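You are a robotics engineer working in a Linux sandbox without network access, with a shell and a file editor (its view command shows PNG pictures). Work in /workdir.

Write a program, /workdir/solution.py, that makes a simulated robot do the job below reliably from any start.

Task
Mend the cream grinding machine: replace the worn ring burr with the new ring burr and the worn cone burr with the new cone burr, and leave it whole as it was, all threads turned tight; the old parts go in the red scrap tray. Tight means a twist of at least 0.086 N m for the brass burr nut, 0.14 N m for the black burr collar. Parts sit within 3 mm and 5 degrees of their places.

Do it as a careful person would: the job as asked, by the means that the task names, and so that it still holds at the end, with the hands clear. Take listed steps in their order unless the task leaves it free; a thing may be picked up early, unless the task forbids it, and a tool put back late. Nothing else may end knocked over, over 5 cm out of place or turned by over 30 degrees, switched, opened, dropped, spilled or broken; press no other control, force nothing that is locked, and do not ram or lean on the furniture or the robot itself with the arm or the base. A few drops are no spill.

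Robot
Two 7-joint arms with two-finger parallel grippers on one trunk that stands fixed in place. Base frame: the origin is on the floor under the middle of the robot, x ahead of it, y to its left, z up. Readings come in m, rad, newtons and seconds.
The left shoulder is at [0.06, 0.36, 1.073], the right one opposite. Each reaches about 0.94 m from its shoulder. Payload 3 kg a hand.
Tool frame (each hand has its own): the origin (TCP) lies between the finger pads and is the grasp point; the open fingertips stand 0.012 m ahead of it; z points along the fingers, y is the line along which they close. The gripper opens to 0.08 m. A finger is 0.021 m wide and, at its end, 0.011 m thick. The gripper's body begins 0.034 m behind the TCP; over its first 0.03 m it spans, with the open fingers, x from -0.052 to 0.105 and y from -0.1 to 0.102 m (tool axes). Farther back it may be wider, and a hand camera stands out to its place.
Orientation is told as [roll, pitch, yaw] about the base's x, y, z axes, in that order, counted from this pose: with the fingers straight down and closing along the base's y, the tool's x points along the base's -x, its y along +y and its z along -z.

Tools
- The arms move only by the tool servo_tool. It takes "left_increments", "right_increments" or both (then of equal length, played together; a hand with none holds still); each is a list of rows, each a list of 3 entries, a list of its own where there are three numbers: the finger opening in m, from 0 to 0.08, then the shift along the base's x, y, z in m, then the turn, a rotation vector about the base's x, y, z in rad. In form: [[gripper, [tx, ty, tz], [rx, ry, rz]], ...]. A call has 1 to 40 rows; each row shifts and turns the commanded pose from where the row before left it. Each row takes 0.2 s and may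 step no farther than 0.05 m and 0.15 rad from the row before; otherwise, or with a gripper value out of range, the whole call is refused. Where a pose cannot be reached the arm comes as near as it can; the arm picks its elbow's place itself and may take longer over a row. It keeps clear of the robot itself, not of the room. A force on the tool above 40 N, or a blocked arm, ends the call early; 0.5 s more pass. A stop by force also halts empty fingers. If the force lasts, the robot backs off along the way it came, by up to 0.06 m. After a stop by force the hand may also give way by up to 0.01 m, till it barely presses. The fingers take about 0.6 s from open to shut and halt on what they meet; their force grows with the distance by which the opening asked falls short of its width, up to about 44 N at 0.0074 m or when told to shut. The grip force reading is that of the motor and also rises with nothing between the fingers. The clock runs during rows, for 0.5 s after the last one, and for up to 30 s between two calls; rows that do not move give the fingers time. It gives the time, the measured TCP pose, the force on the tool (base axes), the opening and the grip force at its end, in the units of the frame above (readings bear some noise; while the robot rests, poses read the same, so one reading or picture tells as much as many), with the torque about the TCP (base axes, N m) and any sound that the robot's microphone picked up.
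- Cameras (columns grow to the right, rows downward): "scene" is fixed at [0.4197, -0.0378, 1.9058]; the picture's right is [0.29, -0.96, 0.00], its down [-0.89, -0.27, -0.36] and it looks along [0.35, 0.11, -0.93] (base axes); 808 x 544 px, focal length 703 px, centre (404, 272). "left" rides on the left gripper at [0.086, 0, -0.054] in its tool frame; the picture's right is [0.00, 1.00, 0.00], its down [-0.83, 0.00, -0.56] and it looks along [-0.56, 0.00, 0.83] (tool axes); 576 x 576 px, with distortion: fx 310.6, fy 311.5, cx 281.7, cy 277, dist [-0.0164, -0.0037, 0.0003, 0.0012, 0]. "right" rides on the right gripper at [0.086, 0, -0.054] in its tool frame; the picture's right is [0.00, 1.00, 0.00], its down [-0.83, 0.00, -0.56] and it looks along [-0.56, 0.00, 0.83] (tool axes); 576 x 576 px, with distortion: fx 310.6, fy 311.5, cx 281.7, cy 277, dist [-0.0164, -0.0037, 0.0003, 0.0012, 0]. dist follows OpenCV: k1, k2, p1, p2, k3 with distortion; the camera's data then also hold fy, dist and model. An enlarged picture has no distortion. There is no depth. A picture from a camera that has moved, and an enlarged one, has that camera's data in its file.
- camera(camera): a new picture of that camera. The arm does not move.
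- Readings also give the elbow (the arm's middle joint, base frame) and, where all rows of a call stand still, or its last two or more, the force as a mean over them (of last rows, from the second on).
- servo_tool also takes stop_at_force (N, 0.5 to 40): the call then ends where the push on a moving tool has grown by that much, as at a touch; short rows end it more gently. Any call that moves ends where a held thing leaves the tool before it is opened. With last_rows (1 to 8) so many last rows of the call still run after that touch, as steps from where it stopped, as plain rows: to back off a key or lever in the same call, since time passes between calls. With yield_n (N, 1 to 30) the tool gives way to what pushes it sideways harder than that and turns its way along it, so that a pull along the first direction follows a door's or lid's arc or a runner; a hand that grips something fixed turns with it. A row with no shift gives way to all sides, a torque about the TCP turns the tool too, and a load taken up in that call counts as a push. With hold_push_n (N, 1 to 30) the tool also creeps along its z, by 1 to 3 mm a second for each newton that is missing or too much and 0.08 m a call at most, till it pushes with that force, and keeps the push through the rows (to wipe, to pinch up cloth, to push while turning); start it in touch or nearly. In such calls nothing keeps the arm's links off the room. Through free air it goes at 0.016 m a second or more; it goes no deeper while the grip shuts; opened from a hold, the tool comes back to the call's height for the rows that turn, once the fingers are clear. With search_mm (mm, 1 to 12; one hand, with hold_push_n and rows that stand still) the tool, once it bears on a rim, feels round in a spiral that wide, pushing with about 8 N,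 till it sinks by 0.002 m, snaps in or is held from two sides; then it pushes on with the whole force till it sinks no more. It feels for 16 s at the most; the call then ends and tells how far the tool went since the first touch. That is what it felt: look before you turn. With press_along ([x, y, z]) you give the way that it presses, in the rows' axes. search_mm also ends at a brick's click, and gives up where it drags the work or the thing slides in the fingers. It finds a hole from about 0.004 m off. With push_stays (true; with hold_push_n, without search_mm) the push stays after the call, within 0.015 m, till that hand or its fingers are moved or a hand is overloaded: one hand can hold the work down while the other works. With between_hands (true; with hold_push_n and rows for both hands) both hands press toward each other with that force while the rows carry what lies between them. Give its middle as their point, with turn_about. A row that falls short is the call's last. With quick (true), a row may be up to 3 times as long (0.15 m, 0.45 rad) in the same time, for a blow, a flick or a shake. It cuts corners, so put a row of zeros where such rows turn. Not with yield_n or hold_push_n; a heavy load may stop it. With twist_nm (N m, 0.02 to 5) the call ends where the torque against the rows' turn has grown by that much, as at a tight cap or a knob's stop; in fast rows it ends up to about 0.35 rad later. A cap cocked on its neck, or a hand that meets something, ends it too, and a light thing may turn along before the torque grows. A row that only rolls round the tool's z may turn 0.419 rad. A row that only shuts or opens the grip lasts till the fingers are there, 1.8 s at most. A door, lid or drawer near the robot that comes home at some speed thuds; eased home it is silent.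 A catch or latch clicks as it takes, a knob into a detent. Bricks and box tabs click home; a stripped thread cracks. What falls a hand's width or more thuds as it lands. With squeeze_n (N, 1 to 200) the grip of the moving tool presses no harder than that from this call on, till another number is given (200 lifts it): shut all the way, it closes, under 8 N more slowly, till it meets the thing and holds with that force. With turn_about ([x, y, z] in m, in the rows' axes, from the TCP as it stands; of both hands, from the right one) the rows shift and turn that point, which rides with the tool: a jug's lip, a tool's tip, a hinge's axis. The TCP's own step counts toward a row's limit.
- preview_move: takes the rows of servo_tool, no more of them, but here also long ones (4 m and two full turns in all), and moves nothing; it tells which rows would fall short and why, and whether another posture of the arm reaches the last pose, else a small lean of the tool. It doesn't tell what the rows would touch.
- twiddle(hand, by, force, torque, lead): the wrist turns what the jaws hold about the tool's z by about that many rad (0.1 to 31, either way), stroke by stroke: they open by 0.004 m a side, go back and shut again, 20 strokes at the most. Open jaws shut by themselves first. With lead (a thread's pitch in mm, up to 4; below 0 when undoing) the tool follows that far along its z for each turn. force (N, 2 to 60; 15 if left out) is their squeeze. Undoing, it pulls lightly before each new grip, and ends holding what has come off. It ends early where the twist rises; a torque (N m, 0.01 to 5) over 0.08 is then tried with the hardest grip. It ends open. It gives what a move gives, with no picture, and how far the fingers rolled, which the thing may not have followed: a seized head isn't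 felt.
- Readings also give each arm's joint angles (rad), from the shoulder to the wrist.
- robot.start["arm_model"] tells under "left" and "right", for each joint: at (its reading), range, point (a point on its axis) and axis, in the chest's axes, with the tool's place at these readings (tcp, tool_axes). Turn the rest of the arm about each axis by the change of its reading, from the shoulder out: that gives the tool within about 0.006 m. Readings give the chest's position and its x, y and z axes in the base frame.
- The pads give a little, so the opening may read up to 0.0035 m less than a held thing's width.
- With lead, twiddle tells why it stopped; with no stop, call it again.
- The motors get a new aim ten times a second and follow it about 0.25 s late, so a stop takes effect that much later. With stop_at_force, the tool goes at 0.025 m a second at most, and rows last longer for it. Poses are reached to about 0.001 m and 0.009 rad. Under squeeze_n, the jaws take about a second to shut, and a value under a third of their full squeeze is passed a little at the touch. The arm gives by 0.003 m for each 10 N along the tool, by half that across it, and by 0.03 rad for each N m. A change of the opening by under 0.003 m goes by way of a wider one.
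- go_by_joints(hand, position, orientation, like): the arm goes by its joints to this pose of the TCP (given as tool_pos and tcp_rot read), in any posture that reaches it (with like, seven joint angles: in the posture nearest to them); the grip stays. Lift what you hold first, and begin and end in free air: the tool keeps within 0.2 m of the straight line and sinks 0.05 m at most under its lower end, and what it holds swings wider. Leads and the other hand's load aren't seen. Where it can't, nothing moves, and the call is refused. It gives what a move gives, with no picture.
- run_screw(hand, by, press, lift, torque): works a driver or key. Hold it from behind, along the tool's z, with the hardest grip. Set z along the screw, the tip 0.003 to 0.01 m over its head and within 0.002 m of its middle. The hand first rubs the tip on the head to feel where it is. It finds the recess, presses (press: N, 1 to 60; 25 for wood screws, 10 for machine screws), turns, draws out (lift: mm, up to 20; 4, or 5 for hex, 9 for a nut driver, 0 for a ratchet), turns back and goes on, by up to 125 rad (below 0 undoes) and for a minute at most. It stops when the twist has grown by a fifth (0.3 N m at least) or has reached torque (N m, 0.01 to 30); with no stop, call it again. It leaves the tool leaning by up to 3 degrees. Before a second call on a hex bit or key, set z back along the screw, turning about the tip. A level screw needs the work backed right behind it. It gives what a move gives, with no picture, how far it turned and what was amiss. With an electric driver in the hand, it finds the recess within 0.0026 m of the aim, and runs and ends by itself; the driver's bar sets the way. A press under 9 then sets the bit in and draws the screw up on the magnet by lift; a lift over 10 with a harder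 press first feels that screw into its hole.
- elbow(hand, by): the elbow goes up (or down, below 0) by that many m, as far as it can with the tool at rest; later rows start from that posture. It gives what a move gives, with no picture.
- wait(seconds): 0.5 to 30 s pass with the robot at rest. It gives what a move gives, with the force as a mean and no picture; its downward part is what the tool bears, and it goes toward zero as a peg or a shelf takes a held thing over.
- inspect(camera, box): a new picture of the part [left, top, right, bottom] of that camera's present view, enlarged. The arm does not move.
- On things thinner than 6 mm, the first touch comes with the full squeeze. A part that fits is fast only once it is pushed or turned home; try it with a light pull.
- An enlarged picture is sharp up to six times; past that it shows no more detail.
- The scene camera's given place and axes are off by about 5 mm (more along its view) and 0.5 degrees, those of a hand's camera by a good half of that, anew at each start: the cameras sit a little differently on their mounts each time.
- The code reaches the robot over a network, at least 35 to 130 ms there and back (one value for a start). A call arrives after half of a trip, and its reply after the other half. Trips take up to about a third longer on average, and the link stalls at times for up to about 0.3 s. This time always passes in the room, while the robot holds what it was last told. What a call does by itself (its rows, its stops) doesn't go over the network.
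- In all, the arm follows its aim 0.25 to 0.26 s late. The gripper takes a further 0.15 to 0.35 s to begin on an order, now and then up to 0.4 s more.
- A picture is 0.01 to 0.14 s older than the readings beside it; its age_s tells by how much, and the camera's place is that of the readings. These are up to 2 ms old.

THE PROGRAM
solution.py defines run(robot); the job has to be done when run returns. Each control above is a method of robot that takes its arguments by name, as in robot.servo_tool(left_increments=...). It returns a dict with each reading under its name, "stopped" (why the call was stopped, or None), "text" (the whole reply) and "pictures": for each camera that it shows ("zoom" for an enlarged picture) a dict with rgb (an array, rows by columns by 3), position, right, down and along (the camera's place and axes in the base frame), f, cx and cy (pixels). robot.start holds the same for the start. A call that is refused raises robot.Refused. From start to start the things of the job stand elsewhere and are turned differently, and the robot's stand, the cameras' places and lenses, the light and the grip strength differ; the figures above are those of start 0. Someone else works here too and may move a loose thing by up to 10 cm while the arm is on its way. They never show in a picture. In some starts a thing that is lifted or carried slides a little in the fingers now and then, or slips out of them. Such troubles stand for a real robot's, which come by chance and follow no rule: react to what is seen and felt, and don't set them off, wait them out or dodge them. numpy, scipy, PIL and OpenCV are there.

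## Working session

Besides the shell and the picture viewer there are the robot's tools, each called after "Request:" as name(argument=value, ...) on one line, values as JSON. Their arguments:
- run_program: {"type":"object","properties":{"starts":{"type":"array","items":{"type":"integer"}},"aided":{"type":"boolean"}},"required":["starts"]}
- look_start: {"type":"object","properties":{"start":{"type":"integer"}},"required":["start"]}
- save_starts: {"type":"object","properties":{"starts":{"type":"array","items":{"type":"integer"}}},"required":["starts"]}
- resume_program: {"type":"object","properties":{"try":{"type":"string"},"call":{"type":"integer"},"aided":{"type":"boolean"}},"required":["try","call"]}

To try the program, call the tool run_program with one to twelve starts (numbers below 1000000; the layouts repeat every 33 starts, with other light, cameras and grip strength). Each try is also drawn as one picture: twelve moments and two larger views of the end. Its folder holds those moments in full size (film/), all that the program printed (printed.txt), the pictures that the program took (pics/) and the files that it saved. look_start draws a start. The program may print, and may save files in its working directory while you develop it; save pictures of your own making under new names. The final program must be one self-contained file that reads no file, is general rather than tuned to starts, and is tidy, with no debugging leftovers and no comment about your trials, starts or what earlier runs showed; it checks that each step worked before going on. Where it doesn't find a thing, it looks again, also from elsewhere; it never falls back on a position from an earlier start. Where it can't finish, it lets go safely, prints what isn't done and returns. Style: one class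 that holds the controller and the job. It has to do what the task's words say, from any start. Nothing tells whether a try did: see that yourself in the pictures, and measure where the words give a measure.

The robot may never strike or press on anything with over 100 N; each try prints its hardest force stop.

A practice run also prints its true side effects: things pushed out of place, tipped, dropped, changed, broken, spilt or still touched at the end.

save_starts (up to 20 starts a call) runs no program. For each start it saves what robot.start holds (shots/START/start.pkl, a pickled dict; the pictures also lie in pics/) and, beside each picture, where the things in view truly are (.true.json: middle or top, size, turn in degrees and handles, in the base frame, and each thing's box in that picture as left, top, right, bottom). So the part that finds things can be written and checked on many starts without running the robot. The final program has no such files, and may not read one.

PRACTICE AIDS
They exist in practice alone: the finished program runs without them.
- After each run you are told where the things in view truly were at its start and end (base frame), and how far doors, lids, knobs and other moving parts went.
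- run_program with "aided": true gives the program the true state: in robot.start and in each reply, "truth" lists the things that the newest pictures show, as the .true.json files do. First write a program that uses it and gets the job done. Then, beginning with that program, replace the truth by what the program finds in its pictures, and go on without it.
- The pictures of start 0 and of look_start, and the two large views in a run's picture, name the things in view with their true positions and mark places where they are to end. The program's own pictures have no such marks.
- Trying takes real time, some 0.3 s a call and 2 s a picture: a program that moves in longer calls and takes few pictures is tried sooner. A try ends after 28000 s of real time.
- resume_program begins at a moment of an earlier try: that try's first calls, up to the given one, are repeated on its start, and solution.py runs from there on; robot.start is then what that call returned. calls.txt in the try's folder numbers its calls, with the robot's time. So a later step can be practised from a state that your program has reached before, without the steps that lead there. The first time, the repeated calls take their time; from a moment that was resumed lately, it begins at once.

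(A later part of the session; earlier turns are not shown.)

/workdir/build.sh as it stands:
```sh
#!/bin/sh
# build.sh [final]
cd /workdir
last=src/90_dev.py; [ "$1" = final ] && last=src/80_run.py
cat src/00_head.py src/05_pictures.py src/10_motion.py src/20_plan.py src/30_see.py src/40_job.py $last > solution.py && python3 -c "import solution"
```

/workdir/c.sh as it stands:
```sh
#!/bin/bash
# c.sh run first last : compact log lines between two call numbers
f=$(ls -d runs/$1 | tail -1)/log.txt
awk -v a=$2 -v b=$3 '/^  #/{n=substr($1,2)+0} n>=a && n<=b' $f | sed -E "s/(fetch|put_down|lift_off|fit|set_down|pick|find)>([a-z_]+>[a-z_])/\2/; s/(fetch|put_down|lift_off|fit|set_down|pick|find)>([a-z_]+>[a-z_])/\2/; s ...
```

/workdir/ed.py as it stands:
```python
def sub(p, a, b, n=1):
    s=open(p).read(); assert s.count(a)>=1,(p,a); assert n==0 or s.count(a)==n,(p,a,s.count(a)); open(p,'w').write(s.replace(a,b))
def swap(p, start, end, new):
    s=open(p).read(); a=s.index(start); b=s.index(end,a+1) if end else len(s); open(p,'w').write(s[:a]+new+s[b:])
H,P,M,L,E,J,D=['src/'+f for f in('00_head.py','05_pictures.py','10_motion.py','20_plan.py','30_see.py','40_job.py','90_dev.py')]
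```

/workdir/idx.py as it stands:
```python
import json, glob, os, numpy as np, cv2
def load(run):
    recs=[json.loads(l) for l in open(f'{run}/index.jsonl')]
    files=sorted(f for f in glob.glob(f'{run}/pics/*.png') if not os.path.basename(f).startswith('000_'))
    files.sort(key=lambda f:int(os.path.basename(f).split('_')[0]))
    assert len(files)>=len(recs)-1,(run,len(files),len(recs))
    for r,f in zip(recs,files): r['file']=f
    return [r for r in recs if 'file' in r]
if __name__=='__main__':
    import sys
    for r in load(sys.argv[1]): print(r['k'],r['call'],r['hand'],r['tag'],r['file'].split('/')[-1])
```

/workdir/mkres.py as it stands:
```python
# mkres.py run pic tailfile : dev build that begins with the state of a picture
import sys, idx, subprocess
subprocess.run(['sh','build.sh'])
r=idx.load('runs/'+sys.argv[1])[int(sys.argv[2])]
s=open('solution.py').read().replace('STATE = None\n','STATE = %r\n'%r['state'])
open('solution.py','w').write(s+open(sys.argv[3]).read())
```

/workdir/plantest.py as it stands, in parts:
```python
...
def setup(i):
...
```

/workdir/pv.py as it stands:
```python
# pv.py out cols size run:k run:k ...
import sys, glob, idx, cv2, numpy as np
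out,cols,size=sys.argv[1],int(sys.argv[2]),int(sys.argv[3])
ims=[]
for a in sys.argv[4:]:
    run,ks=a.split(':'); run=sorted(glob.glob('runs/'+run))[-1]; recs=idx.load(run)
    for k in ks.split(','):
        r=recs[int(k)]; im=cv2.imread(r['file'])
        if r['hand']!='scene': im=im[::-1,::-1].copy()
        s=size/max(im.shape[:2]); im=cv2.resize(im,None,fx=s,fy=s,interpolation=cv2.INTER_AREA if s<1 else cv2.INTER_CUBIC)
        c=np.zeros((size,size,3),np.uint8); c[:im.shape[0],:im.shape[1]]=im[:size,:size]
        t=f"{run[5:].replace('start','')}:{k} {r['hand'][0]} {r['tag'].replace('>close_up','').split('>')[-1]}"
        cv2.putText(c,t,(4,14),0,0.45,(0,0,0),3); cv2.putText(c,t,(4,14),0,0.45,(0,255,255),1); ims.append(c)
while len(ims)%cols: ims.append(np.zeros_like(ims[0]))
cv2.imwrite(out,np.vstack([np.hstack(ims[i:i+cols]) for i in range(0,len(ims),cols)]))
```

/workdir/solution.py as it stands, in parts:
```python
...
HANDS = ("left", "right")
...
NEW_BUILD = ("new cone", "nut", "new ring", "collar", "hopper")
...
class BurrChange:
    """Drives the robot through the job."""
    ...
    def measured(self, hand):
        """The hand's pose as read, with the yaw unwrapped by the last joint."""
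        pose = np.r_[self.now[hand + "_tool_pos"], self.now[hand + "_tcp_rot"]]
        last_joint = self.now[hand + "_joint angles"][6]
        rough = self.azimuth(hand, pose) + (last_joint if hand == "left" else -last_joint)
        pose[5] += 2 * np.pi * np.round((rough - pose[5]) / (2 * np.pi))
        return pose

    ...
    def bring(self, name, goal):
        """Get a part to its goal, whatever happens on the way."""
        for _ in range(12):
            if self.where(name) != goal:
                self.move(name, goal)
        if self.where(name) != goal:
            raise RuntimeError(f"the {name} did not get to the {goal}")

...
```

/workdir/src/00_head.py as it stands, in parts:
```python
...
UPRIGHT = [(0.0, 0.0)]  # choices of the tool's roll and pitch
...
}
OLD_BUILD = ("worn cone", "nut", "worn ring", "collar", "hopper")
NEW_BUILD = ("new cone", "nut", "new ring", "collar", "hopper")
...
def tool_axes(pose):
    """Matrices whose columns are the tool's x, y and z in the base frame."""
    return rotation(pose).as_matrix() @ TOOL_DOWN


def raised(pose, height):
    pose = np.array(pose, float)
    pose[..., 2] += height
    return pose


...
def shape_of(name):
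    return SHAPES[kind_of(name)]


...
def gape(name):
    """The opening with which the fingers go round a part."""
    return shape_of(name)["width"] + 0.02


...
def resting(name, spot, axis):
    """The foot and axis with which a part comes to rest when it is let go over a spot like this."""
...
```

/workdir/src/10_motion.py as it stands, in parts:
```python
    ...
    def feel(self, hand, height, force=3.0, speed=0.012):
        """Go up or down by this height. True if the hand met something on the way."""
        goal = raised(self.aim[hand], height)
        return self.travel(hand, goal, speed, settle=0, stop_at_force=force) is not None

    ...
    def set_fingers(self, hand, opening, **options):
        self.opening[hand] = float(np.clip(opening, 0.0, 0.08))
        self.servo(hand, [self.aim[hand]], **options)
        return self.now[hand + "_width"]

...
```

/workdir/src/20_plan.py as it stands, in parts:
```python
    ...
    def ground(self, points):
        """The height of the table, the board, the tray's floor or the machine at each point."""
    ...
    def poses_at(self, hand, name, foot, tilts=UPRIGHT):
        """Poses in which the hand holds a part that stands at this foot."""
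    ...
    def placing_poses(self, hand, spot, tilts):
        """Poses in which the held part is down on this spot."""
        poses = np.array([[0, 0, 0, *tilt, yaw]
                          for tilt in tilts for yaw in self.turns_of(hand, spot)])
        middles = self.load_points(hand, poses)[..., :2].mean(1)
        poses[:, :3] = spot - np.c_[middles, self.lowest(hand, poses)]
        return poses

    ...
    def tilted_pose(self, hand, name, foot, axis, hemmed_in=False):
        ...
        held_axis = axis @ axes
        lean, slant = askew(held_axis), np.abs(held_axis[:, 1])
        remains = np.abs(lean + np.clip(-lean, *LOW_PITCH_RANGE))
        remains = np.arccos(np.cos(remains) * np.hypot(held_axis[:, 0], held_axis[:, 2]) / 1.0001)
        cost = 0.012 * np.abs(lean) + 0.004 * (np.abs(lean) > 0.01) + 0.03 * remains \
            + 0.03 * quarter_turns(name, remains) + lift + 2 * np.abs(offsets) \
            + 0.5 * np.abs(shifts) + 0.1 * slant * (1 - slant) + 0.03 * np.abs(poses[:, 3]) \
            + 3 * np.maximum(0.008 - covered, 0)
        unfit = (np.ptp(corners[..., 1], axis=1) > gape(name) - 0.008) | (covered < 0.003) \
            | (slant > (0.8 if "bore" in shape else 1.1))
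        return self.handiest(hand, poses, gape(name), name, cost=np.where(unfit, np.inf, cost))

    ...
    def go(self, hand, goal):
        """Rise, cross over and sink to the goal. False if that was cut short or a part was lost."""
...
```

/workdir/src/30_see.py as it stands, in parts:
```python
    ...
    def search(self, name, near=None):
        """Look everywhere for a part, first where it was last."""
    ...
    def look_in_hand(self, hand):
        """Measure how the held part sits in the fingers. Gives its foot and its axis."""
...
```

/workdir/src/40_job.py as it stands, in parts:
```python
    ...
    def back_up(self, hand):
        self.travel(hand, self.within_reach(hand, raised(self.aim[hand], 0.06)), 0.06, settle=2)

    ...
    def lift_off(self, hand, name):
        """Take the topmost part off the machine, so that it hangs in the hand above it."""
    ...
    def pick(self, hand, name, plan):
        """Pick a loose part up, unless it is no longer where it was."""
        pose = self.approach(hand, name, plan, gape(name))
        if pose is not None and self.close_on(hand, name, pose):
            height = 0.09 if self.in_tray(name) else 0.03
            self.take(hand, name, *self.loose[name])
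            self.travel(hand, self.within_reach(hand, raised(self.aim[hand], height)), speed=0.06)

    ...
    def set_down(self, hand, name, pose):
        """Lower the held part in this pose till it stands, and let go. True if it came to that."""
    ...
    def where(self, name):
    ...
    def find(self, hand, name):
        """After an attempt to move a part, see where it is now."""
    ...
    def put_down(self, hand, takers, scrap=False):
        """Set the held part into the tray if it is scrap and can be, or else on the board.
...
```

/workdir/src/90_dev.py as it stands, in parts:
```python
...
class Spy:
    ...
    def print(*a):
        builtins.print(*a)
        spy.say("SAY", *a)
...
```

```bash
cd /workdir; grep -n "SAY\|BEGIN" runs/032_start372/log.txt | cut -c1-120 | sed -n 3,16p; n=$(grep -n "hopper slipped" runs/032_start372/log.txt | cut -d: -f1); sed -n "$((n-10)),$((n+22))p" runs/032_start372/log.txt | sed -E 's/E\[[^]]*\]//; s/; the commanded.*//; s/\{.*\}//' | grep -v "has_col\|is_mis" | cut -c1-240
```

```text
99:BEGIN bring hopper board
100:BEGIN lift_off right hopper
119:BEGIN set_down right hopper [ 0.6991 -0.208   0.7948  0.      0.      0.5223]
121:SAY the hopper slipped out of the right hand
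123:BEGIN search hopper [ 0.7096 -0.1772  0.7518]
136:BEGIN bring collar board
137:BEGIN lift_off right collar
170:BEGIN set_down right collar [ 0.6751 -0.2921  0.7758  0.      0.      0.1557]
186:BEGIN bring worn ring tray
187:BEGIN lift_off right worn ring
205:BEGIN set_down right worn ring [ 0.8583 -0.3232  0.7819  0.     -0.15    1.3097]
220:BEGIN bring nut board
221:BEGIN lift_off right nut
290:BEGIN set_down right nut [ 0.7472 -0.352   0.7666  0.      0.      0.0572]
  #55 86.9 move>fetch>lift_off>close_on>feel_down>feel r n2 p[0.7634, -0.0382, 0.9797] e[-1.4, -0.6, 0.9] r[0.002, 0.005, 0.427] F[-0.2, -0.1, 0.3] T0.0  w0.08 g0.1  
  #56 88.1 move>fetch>lift_off>close_on>feel_down>trim r n2 p[0.7636, -0.0395, 0.9787] e[-1.0, -0.3, -0.1] r[0.0, -0.003, 0.428] F[-0.7, -0.8, -0.3] T-0.02  w0.08 g0.1  
  #57 89.0 move>fetch>lift_off>close_on>feel_down>trim r n2 p[0.7636, -0.0393, 0.9798] e[-0.7, 0.3, 0.3] r[0.0, -0.005, 0.428] F[0.4, -0.3, 0.6] T0.02  w0.08 g0.0  
  #58 90.0 move>fetch>lift_off>close_on>feel_down>trim r n2 p[0.7639, -0.0403, 0.9797] e[-0.1, -0.2, 0.2] r[0.002, 0.005, 0.427] F[-0.5, -0.4, -0.6] T0.0  w0.08 g0.1  
  #59 91.0 move>fetch>lift_off>close_on>feel_down>trim r n2 p[0.764, -0.0406, 0.9808] e[0.4, -0.6, 1.2] r[0.002, 0.003, 0.427] F[0.1, 0.0, 0.1] T-0.03  w0.08 g0.1  
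  #60 93.5 move>fetch>lift_off>close_on>feel_down>feel r n10 p[0.7631, -0.0396, 0.934] e[-0.5, 0.4, 0.4] r[0.0, 0.003, 0.427] F[-0.7, 0.3, 0.7] T-0.02  w0.08 g0.1  
  #61 95.2 move>fetch>lift_off>close_on>grip>set_fingers r n1 p[0.7631, -0.0401, 0.9331] e[-0.5, -0.1, -0.5] r[0.0, -0.002, 0.429] F[0.09, -0.21, 0.16] T-0.05  w0.0575 g26.7  
  #62 97.2 move>fetch>lift_off>feel r n7 p[0.7637, -0.0401, 0.9647] e[0.1, -0.1, 0.9] r[0.0, -0.002, 0.429] F[-0.6, 0.3, 0.0] T-0.03  w0.0575 g26.9  
BEGIN set_down right hopper [ 0.6991 -0.208   0.7948  0.      0.      0.5223]
  #63 101.1 move>put_down>set_down>go r n15 p[0.7093, -0.1775, 0.9263] e[10.2, 30.5, 91.5] r[0.0, 0.0, 0.506] F[0.6, -0.1, -0.8] T-0.02  w0.0 g20.6  heard: thud | stopped in row 13 (right hand): the held thing left the tool
SAY the hopper slipped out of the right hand
  #64 102.1 move>put_down>release>set_fingers r n1 p[0.7096, -0.1772, 0.9271] e[0.3, 0.3, 0.8] r[0.0, -0.002, 0.506] F[0.22, -0.02, 0.02] T0.0  w0.0123 g0.0  
BEGIN search hopper [ 0.7096 -0.1772  0.7518]
  #65 103.7 move>find>search>viewpoints>look_over>go r n5 p[0.6897, -0.1831, 0.9626] e[0.6, -0.1, 1.4] r[-0.003, 0.298, 0.272] F[-0.33, -0.31, 0.59] T0.02  w0.08 g0.0  
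  #66 PIC 25 right right move>find>search>spot_part>picture
  #67 PIC 26 right zoom move>find>search>spot_part>look_at>close_up
      locate ['hopper'] (0.006, 0.002, 0.05) foot [ 0.7675 -0.1367  0.7564] moved [0.6 5.3 4.6] lean 3.6 seen 0.35 
      locate ['hopper'] (0.002, 0.002, 0.04) foot [ 0.7485 -0.1402  0.7796] moved [ 0.3  0.2 -0.5] lean 88.4 seen 0.92 
    -> look_at ['right', 'hopper'] True
    -> spot_part ['right', 'hopper'] True
    -> search ['hopper'] None
BEGIN bring collar board
BEGIN lift_off right collar
  #68 110.2 move>fetch>lift_off>place_machine>look_at_machine>set_fingers r n1 p[0.6897, -0.1831, 0.9627] e[0.6, -0.1, 1.5] r[-0.002, 0.298, 0.272] F[0.09, 0.04, -0.17] T-0.03  w0.08 g0.0   cpu5.1
  #69 112.0 move>fetch>lift_off>place_machine>look_at_machine>go r n6 p[0.7646, -0.0391, 0.9438] e[1.5, 1.1, -1.0] r[0.003, 0.0, 0.426] F[0.2, 0.48, 0.18] T-0.03  w0.08 g0.0  
  #70 PIC 27 right zoom move>fetch>lift_off>place_machine>look_at_machine>close_up
      locate ['collar'] (0.0015, 0.0003, 0.0001) foot [ 0.7628 -0.0401  0.7514] moved [-0.3  0.  -0.4] lean 0.0 seen 0.9 
    -> place_machine ['right'] None 0.0
  #71 113.1 move>fetch>lift_off>set_fingers r n1 p[0.7646, -0.0393, 0.9438] e[1.5, 0.9, -1.0] r[0.003, 0.0, 0.426] F[-0.39, -0.15, -0.27] T0.01  w0.08 g0.1  
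```

View /workdir/runs/032_start372/film.png

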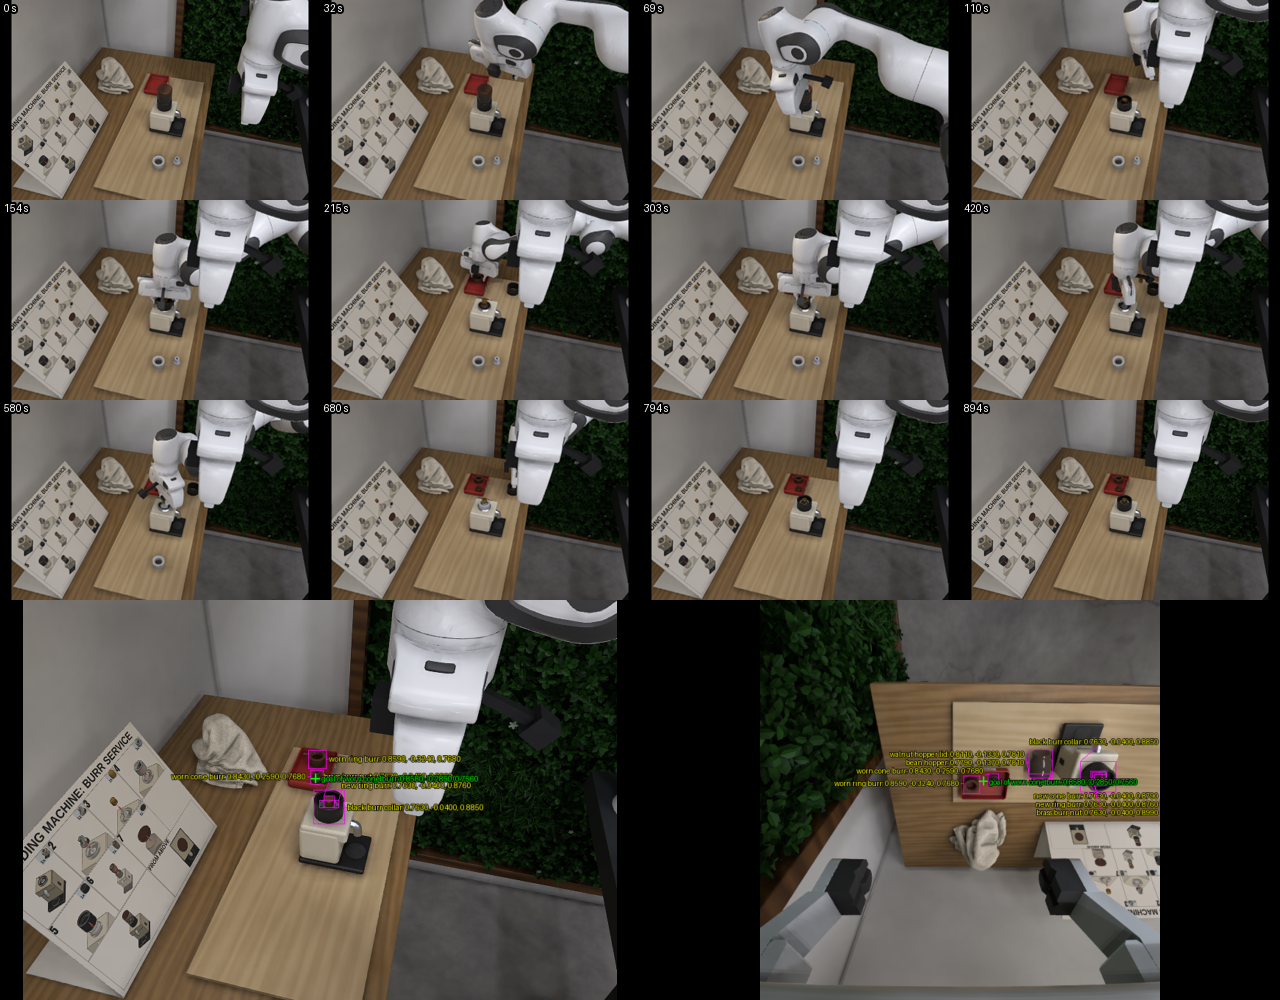

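```bash
cd /workdir && cat cover2.py; python3 pv.py v.png 3 500 032_start372:25,26; python3 idx.py runs/032_start372 | tail -22 | cut -c1-110
```

```text
import sys,time,numpy as np,solution as S,plantest
lay=int(sys.argv[1])
j=plantest.setup(lay); j.loose={}; j.fitted=[]
for name in sys.argv[2].split(','):
  name=name.replace('_',' '); sh=S.shape_of(name); R=sh['radius']
  for kind,axis in {'up':S.UP,'down':-S.UP,'x':np.array([1.,0,0]),'y':np.array([0,1.,0])}.items():
    t0=time.time(); row=''
    for side,(k,sgn) in {'front':(0,-1),'left':(1,1),'in-front':(0,-1),'in-left':(1,1),'in-back':(0,1)}.items():
        row+=' '+side+':'
        for gap in (0.0,0.002,0.005,0.01):
            ext=sh['height']/2 if axis[k] else R
            off=np.zeros(3); off[k]=sgn*(S.TRAY_HALF[k]+ext+gap if 'in' not in side else S.TRAY_HALF[k]-0.004-ext-gap)
            spot=j.tray+off; spot[2]=j.ground(spot)
            j.loose={name:S.resting(name,spot,axis)}
            o=j.pick_pose('right',name) or j.awkward_pose('right',name)
            row+=('o' if o else 'w' if j.wall_pose('right',name) else '.')
    print(name,kind,row,round(time.time()-t0),flush=True)
75 477 right move>find>search>spot_part>look_at>close_up 530_zoom.png
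76 478 right move>find>search>spot_part>look_at>close_up 531_zoom.png
77 481 left move>find>search>spot_part>picture 535_left.png
78 482 left move>find>search>spot_part>look_at>close_up 536_zoom.png
79 483 left move>find>search>spot_part>look_at>close_up 537_zoom.png
80 484 left move>find>search>spot_part>look_at>close_up 538_zoom.png
81 486 left move>find>search>spot_part>picture 540_left.png
82 487 left move>find>search>spot_part>look_at>close_up 541_zoom.png
83 488 left move>find>search>spot_part>look_at>close_up 542_zoom.png
84 489 left move>find>search>spot_part>look_at>close_up 543_zoom.png
85 492 right move>find>search>spot_part>picture 546_right.png
86 493 right move>find>search>spot_part>look_at>close_up 547_zoom.png
87 494 right move>find>search>spot_part>look_at>close_up 548_zoom.png
88 495 right move>find>search>spot_part>look_at>close_up 549_zoom.png
89 498 left move>find>search>spot_part>picture 552_left.png
90 499 left move>find>search>spot_part>look_at>close_up 553_zoom.png
91 500 left move>find>search>spot_part>look_at>close_up 554_zoom.png
92 501 left move>find>search>spot_part>look_at>close_up 555_zoom.png
93 504 right move>find>search>spot_part>picture 558_right.png
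94 505 right move>find>search>spot_part>look_at>close_up 559_zoom.png
95 506 right move>find>search>spot_part>look_at>close_up 560_zoom.png
96 507 right move>find>search>spot_part>look_at>close_up 561_zoom.png
```

View /workdir/v.png

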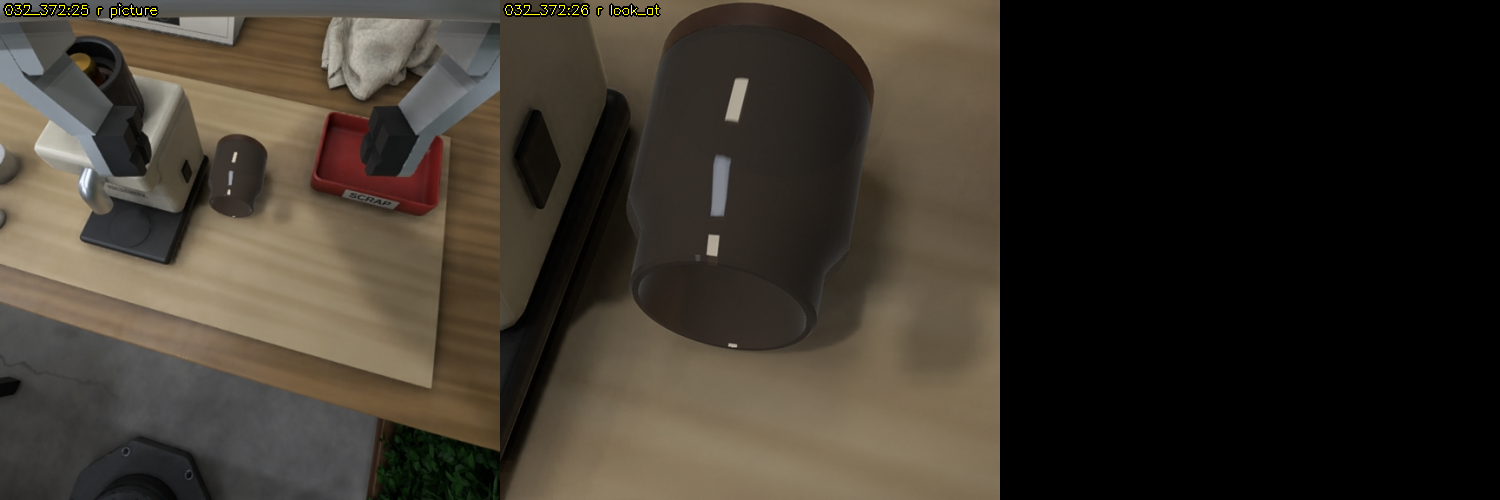

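```bash
cd /workdir && cat > cover4.py <<'EOF'
import sys,time,numpy as np,solution as S,plantest
lay=int(sys.argv[1])
j=plantest.setup(lay); j.loose={}; j.fitted=['worn cone','nut']
plans=[(j.pick_pose,'o'),(j.wall_pose,'w'),(j.awkward_pose,'a')]+([(j.shove_pose,'s')] if hasattr(j,'shove_pose') else [])
for name in sys.argv[2].split(','):
  name=name.replace('_',' '); sh=S.shape_of(name); R=sh['radius']
  for kind,axis in {'up  ':S.UP,'down':-S.UP,'+x  ':np.array([1.,0,0]),'+y  ':np.array([0,1.,0]),'diag':np.array([.7071,.7071,0])}.items():
    t0=time.time(); row=''
    for side,(start,d) in {'right':((0,-0.056,0),(0,-1,0)),'left':((0,0.053,0),(0,1,0)),'front':((-0.089,-0.02,0),(-1,0,0)),'back':((0.053,0,0),(1,0,0))}.items():
        row+=' '+side+':'; d=np.array(d,float)
        for gap in (0.001,0.008,0.016,0.03,0.045):
            c=abs(axis@d); ext=R if abs(axis[2])==1 else c*sh['height']/2+np.sqrt(1-c*c)*R
            spot=j.machine+start+d*(ext+gap); spot[2]=j.ground(spot)
            j.loose={name:S.resting(name,spot,axis)}
            row+=next((ch for p,ch in plans if any(p(h,name) for h in S.HANDS)),'.')
    print(name,kind,row,round(time.time()-t0),flush=True)
EOF
(python3 cover4.py 9 hopper,collar,new_ring,new_cone,nut > c1.out 2>&1 &  python3 cover4.py 14 hopper,collar,new_ring,new_cone,nut > c2.out 2>&1; wait); paste c1.out c2.out | sed 's/\t[a-z ]* \(up  \|down\|+x  \|+y  \|diag\)/ |/'
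```

```text
hopper up    right:ooooo left:ooooo front:ooooo back:..... 7 |  right:ooooo left:ooooo front:ooooo back:....a 15
hopper down  right:ooooo left:ooooo front:ooooo back:..... 8 |  right:ooooo left:ooooo front:ooooo back:....a 15
hopper +x    right:..... left:....a front:ooooo back:..... 17 |  right:....a left:....a front:ooooo back:..... 26
hopper +y    right:ooooo left:ooooo front:aaaao back:..... 9 |  right:ooooo left:ooooo front:aaaao back:..... 13
hopper diag  right:ooooo left:aaaoo front:ooooo back:..... 5 |  right:ooooo left:ooooo front:ooooo back:..... 4
collar up    right:ooooo left:ooooo front:ooooo back:..... 14 |  right:ooooo left:ooooo front:ooooo back:wwwww 8
collar down  right:ooooo left:ooooo front:ooooo back:..... 10 |  right:ooooo left:ooooo front:ooooo back:..... 20
collar +x    right:.aaaa left:.aaaa front:ooooo back:..... 22 |  right:.aaaa left:.aaaa front:ooooo back:..... 35
collar +y    right:ooooo left:ooooo front:aaaao back:..... 20 |  right:ooooo left:ooooo front:aaaao back:..... 23
collar diag  right:aoooo left:aaaoo front:ooooo back:..... 13 |  right:aoooo left:aoooo front:ooooo back:..... 14
new ring up    right:ooooo left:ooooo front:ooooo back:..... 17 |  right:ooooo left:ooooo front:ooooo back:...ww 18
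new ring down  right:ooooo left:ooooo front:ooooo back:..... 9 |  right:ooooo left:ooooo front:ooooo back:..... 16
new ring +x    right:.aaaa left:..aaa front:ooooo back:..... 22 |  right:..aaa left:.aaaa front:ooooo back:..... 28
new ring +y    right:aoooo left:ooooo front:aaaaa back:..... 18 |  right:aoooo left:ooooo front:aaaaa back:..... 21
new ring diag  right:aaaoo left:aaaao front:aoooo back:..... 23 |  right:aaaoo left:aaooo front:aoooo back:..... 19
new cone up    right:aoooo left:ooooo front:ooooo back:..... 12 |  right:aoooo left:aoooo front:ooooo back:..... 20
new cone down  right:ooooo left:ooooo front:ooooo back:..... 8 |  right:ooooo left:ooooo front:ooooo back:..... 15
new cone +x    right:aaaaa left:aaaaa front:ooooo back:..... 27 |  right:aaaaa left:aaaaa front:ooooo back:..... 32
new cone +y    right:.oooo left:ooooo front:aaaaa back:..... 17 |  right:.oooo left:ooooo front:aaaaa back:..... 25
new cone diag  right:.aaao left:aaaaa front:aoooo back:..... 19 |  right:aaooo left:aoooo front:aoooo back:..... 11
nut up    right:aaooo left:aoooo front:aoooo back:..... 13 |  right:.aooo left:aoooo front:ooooo back:..... 18
nut down  right:aoooo left:aoooo front:ooooo back:..... 8 |  right:.oooo left:aoooo front:ooooo back:..... 11
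nut +x    right:.aaaa left:.aaaa front:ooooo back:..... 24 |  right:.aaaa left:aaaaa front:ooooo back:..... 24
nut +y    right:aoooo left:.oooo front:aaaaa back:..... 18 |  right:.oooo left:aoooo front:aaaaa back:..... 20
nut diag  right:aaaao left:aaaaa front:aaooa back:..... 23 |  right:aaaoo left:aaooo front:aaooa back:..... 16
```

```bash
cd /workdir && cat > /tmp/e.py <<'EOF'
import sys; sys.path.insert(0,'/workdir')
from ed import *
sub(L,'> gape(name) - 0.008) | (covered','> gape(name) - 0.007) | (covered')
EOF
python3 /tmp/e.py && sh build.sh && python3 cover4.py 9 hopper; n=$(grep -n "BEGIN bring hopper machine" runs/032_start372/log.txt | cut -d: -f1); sed -n "$((n-8)),$((n+3))p" runs/032_start372/log.txt | cut -c1-150
```

```text
hopper up    right:ooooo left:ooooo front:ooooo back:..... 6
hopper down  right:ooooo left:ooooo front:ooooo back:..... 7
hopper +x    right:aaaaa left:aaaaa front:ooooo back:..... 14
hopper +y    right:ooooo left:ooooo front:aaaao back:..... 7
hopper diag  right:ooooo left:aaaoo front:ooooo back:..... 4
  #448 768.1 move>fit>back_up r n7 p[0.7642, -0.04, 0.9463] e[1.4, 0.4, -1.1] r[0.003, 0.0, -2.396] F[-0.44, 0.04, 0.31] T0.03 E[0.35, -0.27, 1.2] w0.
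  #449 769.5 move>fit>find_on_machine>look_at_machine>set_fingers r n1 p[0.7642, -0.04, 0.9464] e[1.4, 0.4, -1.0] r[0.003, 0.0, -2.396] F[-0.07, 0.0, 
  #450 775.5 move>fit>find_on_machine>look_at_machine>go r n27 p[0.7629, -0.0407, 0.9447] e[-0.1, -0.7, -0.1] r[0.003, 0.0, 0.438] F[-0.19, 0.12, 0.22
  #451 PIC 58 right zoom move>fit>find_on_machine>look_at_machine>close_up
      locate ['collar'] (0.001, 0.002, 0.04) foot [ 0.7632 -0.0398  0.8653] moved [ 0.3  0.1 -0.5] lean 0.1 seen 0.92 
      locate ['seat', 'shaft', 'cone', 'nut', 'ring'] (0.001, 0.0003, 0.0001) foot [ 0.7629 -0.0401  0.7517] moved [-0.1 -0.1 -0.1] lean 0.0 seen 0.41
    -> is_mistaken ['collar'] False
    -> find_on_machine ['right', 'collar'] True
BEGIN bring hopper machine
SAY neither hand can get at the hopper where it seems to be
  #452 778.0 move>find>find_on_machine>look_at_machine>set_fingers r n1 p[0.7629, -0.0407, 0.9447] e[-0.1, -0.7, -0.1] r[0.003, 0.0, 0.438] F[-0.38, -
  #453 779.4 move>find>find_on_machine>look_at_machine>go r n4 p[0.765, -0.0402, 1.0025] e[2.0, -0.2, -0.3] r[0.003, 0.0, 0.438] F[-0.13, -0.33, 0.41]
```

```bash
cd /workdir && cat > x26.py <<'EOF'


def mend(self):
    self.aim = {h: self.measured(h) for h in HANDS}
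    self.opening = {h: self.now[h + "_width"] for h in HANDS}
    self.fitted = list(NEW_BUILD[:4])
    self.bring("hopper", "machine")


BurrChange.mend = mend
EOF
python3 mkres.py 032_start372 58 x26.py; grep -c . solution.py
```

```text
1706
```

Request:
resume_program(try="032_start372", call=451, aided=true)

```text
start 372: the program ran to its end; ended at 916 s after 66 calls; force stops 0; side effects: sg hopper on the floor; sg lid on the floor; picture: runs/033_start372/film.png
truly, at the start (base frame, m): new cone burr middle [0.672, 0.129, 0.764], turned 152.0 degrees; new ring burr middle [0.737, 0.156, 0.764], turned 111.0 degrees; bean hopper middle [0.763, -0.04, 0.923], turned -90.0 degrees; black burr collar middle [0.763, -0.04, 0.885], turned -90.0 degrees; walnut hopper lid middle [0.763, -0.04, 0.955], turned -90.0 degrees; scrap top [0.858, -0.285, 0.756], turned -90.0 degrees
truly, at the end (base frame, m): new cone burr middle [0.763, -0.04, 0.879], turned 147.0 degrees; new ring burr middle [0.763, -0.04, 0.876], turned 45.0 degrees; bean hopper middle [0.524, -0.099, 0.029], turned 128.0 degrees; brass burr nut middle [0.763, -0.04, 0.899], turned 179.0 degrees; black burr collar middle [0.763, -0.04, 0.885], turned 114.0 degrees; walnut hopper lid middle [0.499, -0.119, 0.029], turned 128.0 degrees; worn ring burr middle [0.859, -0.325, 0.768], turned -38.0 degrees; worn cone burr middle [0.842, -0.257, 0.768], turned -133.0 degrees; scrap top [0.858, -0.285, 0.756], turned -90.0 degrees
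stopped: the hopper is nowhere to be seen within reach
not done: the hopper to the machine
```

```bash
cd /workdir && W=260 bash c.sh 033_start372 0 26 | grep -v "has_col\|is_mist" | head -60
```

```text
BEGIN bring hopper machine
#1 773.7 move>place_machine>look_at_machine r n1 p[0.7621,-0.0408,0.9689] e[0.0,0.0,0.0] r[0.0,-0.003,0.494] F[-0.15,-0.01,0.15] T0.01 E[0.32,-0.24,1.22] w0.08 g0.2  
#2 774.9 move>place_machine>look_at_machine>go r n3 p[0.7632,-0.0396,0.9454] e[0.2,0.4,0.6] r[0.0,-0.002,0.427] F[-0.05,-0.01,-0.51] T0.03 E[0.33,-0.23,1.21] w0.08 g0.1  
#3 PIC 0 right zoom move>place_machine>look_at_machine
locate ['collar'] foot [ 0.7631 -0.0397  0.7518] moved [0.1 0.2 0. ] lean 0.0 seen 0.91 [('black collar',[0.763,-0.04,0.885],0.866,0)]
-> place_machine ['right'] None 0.0
BEGIN pick right hopper awkward_pose
#4 776.5 move>approach r n1 p[0.7631,-0.0397,0.9451] e[0.1,0.3,0.3] r[0.0,-0.002,0.427] F[0.03,0.03,0.44] T0.0 E[0.33,-0.23,1.21] w0.08 g0.1  
#5 784.4 move>approach>go r n29 p[0.7818,-0.1398,0.8445] e[-2.1,-0.2,-1.1] r[-0.004,0.6,-1.459] F[0.54,0.14,-0.09] T0.01 E[0.36,-0.3,1.19] w0.08 g0.2   cpu1.6
#6 PIC 1 right zoom move>approach>look_at
locate ['hopper'] foot [ 0.7417 -0.147   0.7799] moved [-6.8 -6.8  0.3] lean 86.8 seen 0.22 
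-> look_at ['right','hopper'] False
#7 PIC 2 right zoom move>look_at
locate ['hopper'] foot [ 0.7414 -0.1462  0.7807] moved [-7.1 -6.   1.1] lean 87.4 seen 0.24 
-> look_at ['right','hopper'] False
BEGIN search hopper [ 0.7485 -0.1402  0.7518]
#8 789.0 move>search>viewpoints>look_over>go r n16 p[0.7282,-0.1446,0.9618] e[-0.0,2.1,0.6] r[0.0,0.297,0.307] F[0.17,-0.27,-0.17] T0.01 E[0.33,-0.27,1.23] w0.08 g0.0  
#9 PIC 3 right right move>search>spot_part>picture
#10 PIC 4 right zoom move>search>spot_part>look_at
locate ['hopper'] foot [ 0.8412 -0.298   0.754 ] moved [-0.2 10.3 -1.8] lean 1.3 seen 0.34 
-> look_at ['right','hopper'] False
#11 PIC 5 right zoom move>search>spot_part>look_at
locate ['hopper'] foot [ 0.8804 -0.2401  0.7542] moved [-3.  -6.3 -1.6] lean 1.4 seen 0.31 
-> look_at ['right','hopper'] False
#12 PIC 6 right zoom move>search>spot_part>look_at
locate ['hopper'] foot [0.9755 0.2603 0.7407] moved [-2.2 12.1  0.9] lean 2.5 seen 0.19 
-> look_at ['right','hopper'] False
-> spot_part ['right','hopper'] False
#13 794.0 move>search>viewpoints>look_over>go>go r n12 p[0.5978,-0.3746,1.2734] e[-2.4,-1.2,0.6] r[-0.002,0.0,-0.004] F[-0.43,-0.34,0.65] T0.01 E[0.13,-0.36,1.39] w0.08 g0.1  
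#14 796.4 move>search>viewpoints>look_over>go l n9 p[0.6645,0.1704,1.0137] e[2.1,2.6,1.3] r[-0.005,0.002,-0.304] F[0.07,-0.29,0.01] T-0.02 E[0.23,0.31,1.35] w0.08 g0.0  
#15 PIC 7 left left move>search>spot_part>picture
#16 PIC 8 left zoom move>search>spot_part>look_at
locate ['hopper'] foot [ 0.8352 -0.2937  0.7543] moved [-8.4  3.1 -1.5] lean 1.3 seen 0.25 
locate ['hopper'] foot [ 0.8326 -0.3189  0.7811] moved [ 0.8 -0.7 -1.3] lean 88.0 seen 0.36 
-> look_at ['left','hopper'] False
#17 PIC 9 left zoom move>search>spot_part>look_at cpu5.1
locate ['hopper'] foot [0.673  0.0014 0.7641] moved [-12.4  -4.8  -0.7] lean 2.0 seen 0.28 
-> look_at ['left','hopper'] False
#18 PIC 10 left zoom move>search>spot_part>look_at
locate ['hopper'] foot [0.6154 0.1898 0.7398] moved [ 3.3 -3.9  0. ] lean 0.4 seen 0.2 
-> look_at ['left','hopper'] False
-> spot_part ['left','hopper'] False
#19 805.5 move>search>viewpoints>look_over>go>go l n9 p[0.6016,0.287,1.2695] e[1.4,0.4,-3.3] r[-0.003,0.0,0.003] F[-0.24,-0.09,0.32] T0.02 E[0.13,0.35,1.39] w0.08 g0.1  
#20 808.1 move>search>viewpoints>look_over>go r n10 p[0.7379,-0.2196,1.0368] e[-1.5,-0.4,-0.9] r[-0.003,0.299,0.203] F[0.25,0.29,0.06] T0.0 E[0.33,-0.3,1.25] w0.08 g0.1  
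#21 PIC 11 right right move>search>spot_part>picture
#22 PIC 12 right zoom move>search>spot_part>look_at
locate ['hopper'] foot [ 0.8276 -0.2529  0.7575] moved [11.5  2.4  1.7] lean 1.3 seen 0.4 
-> look_at ['right','hopper'] False
#23 PIC 13 right zoom move>search>spot_part>look_at
locate ['hopper'] foot [ 0.926  -0.3476  0.7519] moved [4.6 2.2 0.1] lean 1.6 seen 0.24 
-> look_at ['right','hopper'] False
#24 PIC 14 right zoom move>search>spot_part>look_at
locate ['hopper'] foot [ 0.9149 -0.408   0.7391] moved [-8.5  0.  -0.7] lean 0.6 seen 0.23 
-> look_at ['right','hopper'] False
-> spot_part ['right','hopper'] False
#25 815.6 move>search>viewpoints>look_over>go r n26 p[0.8536,-0.0499,0.9593] e[-0.0,0.2,-0.6] r[-0.002,0.555,-2.812] F[-0.53,0.21,0.29] T-0.01 E[0.36,-0.3,1.2] w0.08 g0.1  
#26 PIC 15 right right move>search>spot_part>picture
```

```bash
cd /workdir && python3 idx.py runs/032_start372 | sed -n 22,26p | cut -c1-120; cat > x27.py <<'EOF'


def lay(self, name, spot, yaw):
    hand = "right"
    self.lift_off(hand, name)
    pose = self.placing_poses(hand, spot, [(0.0, 0.85)])
    pose = pose[np.argmin(np.abs(pose[:, 5] - yaw))]
    self.go(hand, raised(pose, 0.03))
    self.feel(hand, -0.04, speed=0.015)
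    self.held[hand] = None
    self.set_fingers(hand, 0.08)
    self.back_up(hand)
    self.search(name, spot)
    print("LAID", self.loose[name])


def mend(self):
    self.aim = {h: self.measured(h) for h in HANDS}
    self.opening = {h: self.now[h + "_width"] for h in HANDS}
    lay(self, "hopper", self.machine + (-0.03, -0.2, 0), 0.0)
    plain = self.handiest
    for pitch in (0.6,):
        axis = self.loose["hopper"][1]

        def handiest(hand, poses, *a, **k):
            if "cost" in k and self.held[hand] is None and "hopper" in self.loose and a[1] == "hopper":
                good = (np.abs(tool_axes(poses)[:, :, 1] @ axis) > 0.97) & (np.abs(poses[:, 4] - pitch) < 0.05)
                k["cost"] = np.where(good, k["cost"], np.inf)
            return plain(hand, poses, *a, **k)
        self.handiest = handiest
        self.pick("right", "hopper", self.awkward_pose)
        del self.handiest
        self.look_in_hand("right")
        self.put_down("right", ["right"])
        self.find("right", "hopper")
    self.bring("hopper", "machine")


BurrChange.mend = mend
EOF
```

```text
21 43 left spot_part>look_at>close_up 054_zoom.png
22 45 left search>spot_part>picture 057_left.png
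23 46 left spot_part>look_at>close_up 058_zoom.png
24 50 right move>fetch>lift_off>place_machine>look_at_machine>close_up 063_zoom.png
25 66 right move>find>search>spot_part>picture 082_right.png
```

```bash
cd /workdir && python3 mkres.py 032_start372 24 x27.py
```

```text
(no output)
```

Request:
resume_program(try="032_start372", call=50, aided=true)

```text
start 372: the program ran to its end; ended at 113 s after 23 calls; force stops 0; side effects: none; picture: runs/034_start372/film.png
truly, at the start (base frame, m): new cone burr middle [0.672, 0.129, 0.764], turned 152.0 degrees; new ring burr middle [0.737, 0.156, 0.764], turned 111.0 degrees; bean hopper middle [0.763, -0.04, 0.923], turned -90.0 degrees; black burr collar middle [0.763, -0.04, 0.885], turned -90.0 degrees; walnut hopper lid middle [0.763, -0.04, 0.955], turned -90.0 degrees; scrap top [0.858, -0.285, 0.756], turned -90.0 degrees
truly, at the end (base frame, m): new cone burr middle [0.672, 0.129, 0.764], turned 152.0 degrees; new ring burr middle [0.737, 0.156, 0.764], turned 111.0 degrees; bean hopper middle [0.714, -0.163, 0.783], turned -112.0 degrees; brass burr nut middle [0.763, -0.04, 0.899], turned -90.0 degrees; black burr collar middle [0.763, -0.04, 0.885], turned -90.0 degrees; walnut hopper lid middle [0.714, -0.163, 0.815], turned -112.0 degrees; worn ring burr middle [0.763, -0.04, 0.876], turned -90.0 degrees; scrap top [0.858, -0.285, 0.756], turned -90.0 degrees; red scrap tray middle [0.858, -0.285, 0.765], turned -90.0 degrees; cream grinding machine middle [0.745, -0.041, 0.826], turned -90.0 degrees; burr service board middle [0.783, -0.04, 0.746], turned -90.0 degrees; cream t-shirt middle [1.092, -0.28, 0.776]
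LAID (array([ 0.7143, -0.1629,  0.7516]), array([0., 0., 1.]))
Traceback (most recent call last):
  File "solution.py", line 1935, in run
    job.run()
    ~~~~~~~^^
  File "solution.py", line 1816, in run
    self.mend()
    ~~~~~~~~~^^
  File "solution.py", line 1970, in mend
    self.look_in_hand("right")
    ~~~~~~~~~~~~~~~~~^^^^^^^^^
  File "solution.py", line 1432, in look_in_hand
    shape, piece = shape_of(name), [(kind_of(name), 0.0)]
                   ~~~~~~~~^^^^^^
  File "solution.py", line 162, in shape_of
    return SHAPES[kind_of(name)]
                  ~~~~~~~^^^^^^
  File "solution.py", line 158, in kind_of
    return name.split()[-1]
           ^^^^^^^^^^
AttributeError: 'NoneType' object has no attribute 'split'
```

```bash
cd /workdir && python3 - <<'EOF'
s=open('x27.py').read()
s=s.replace('''    self.lift_off(hand, name)
''','''    self.lift_off(hand, name)
    self.set_down(hand, name, self.handiest(hand, self.placing_poses(hand, spot, UPRIGHT), 0.078)[1])
    self.pick(hand, name, lambda h, n: self.handiest(h, self.poses_at(h, n, self.loose[n][0], [(0.0, -0.5)]), 0.078, n))
    yaw = self.aim[hand][5]
''').replace('0.85','0.95')
open('x27.py','w').write(s)
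EOF
python3 mkres.py 032_start372 24 x27.py
```

```text
(no output)
```

Request:
resume_program(try="032_start372", call=50, aided=true)

```text
start 372: the program ran to its end; ended at 276 s after 112 calls; force stops 0; side effects: none; picture: runs/035_start372/film.png
truly, at the start (base frame, m): new cone burr middle [0.672, 0.129, 0.764], turned 152.0 degrees; new ring burr middle [0.737, 0.156, 0.764], turned 111.0 degrees; bean hopper middle [0.763, -0.04, 0.923], turned -90.0 degrees; black burr collar middle [0.763, -0.04, 0.885], turned -90.0 degrees; walnut hopper lid middle [0.763, -0.04, 0.955], turned -90.0 degrees; scrap top [0.858, -0.285, 0.756], turned -90.0 degrees
truly, at the end (base frame, m): new cone burr middle [0.672, 0.129, 0.764], turned 152.0 degrees; new ring burr middle [0.737, 0.156, 0.764], turned 111.0 degrees; bean hopper middle [0.763, -0.04, 0.923], turned -112.0 degrees; black burr collar middle [0.763, -0.04, 0.885], turned -90.0 degrees; walnut hopper lid middle [0.763, -0.04, 0.955], turned -112.0 degrees; scrap top [0.858, -0.285, 0.756], turned -90.0 degrees
LAID (array([ 0.6047, -0.2594,  0.781 ]), array([0.9739, 0.2269, 0.0052]))
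not done: the worn ring to the tray, the worn cone to the tray, the new cone to the machine, the new ring to the machine
```

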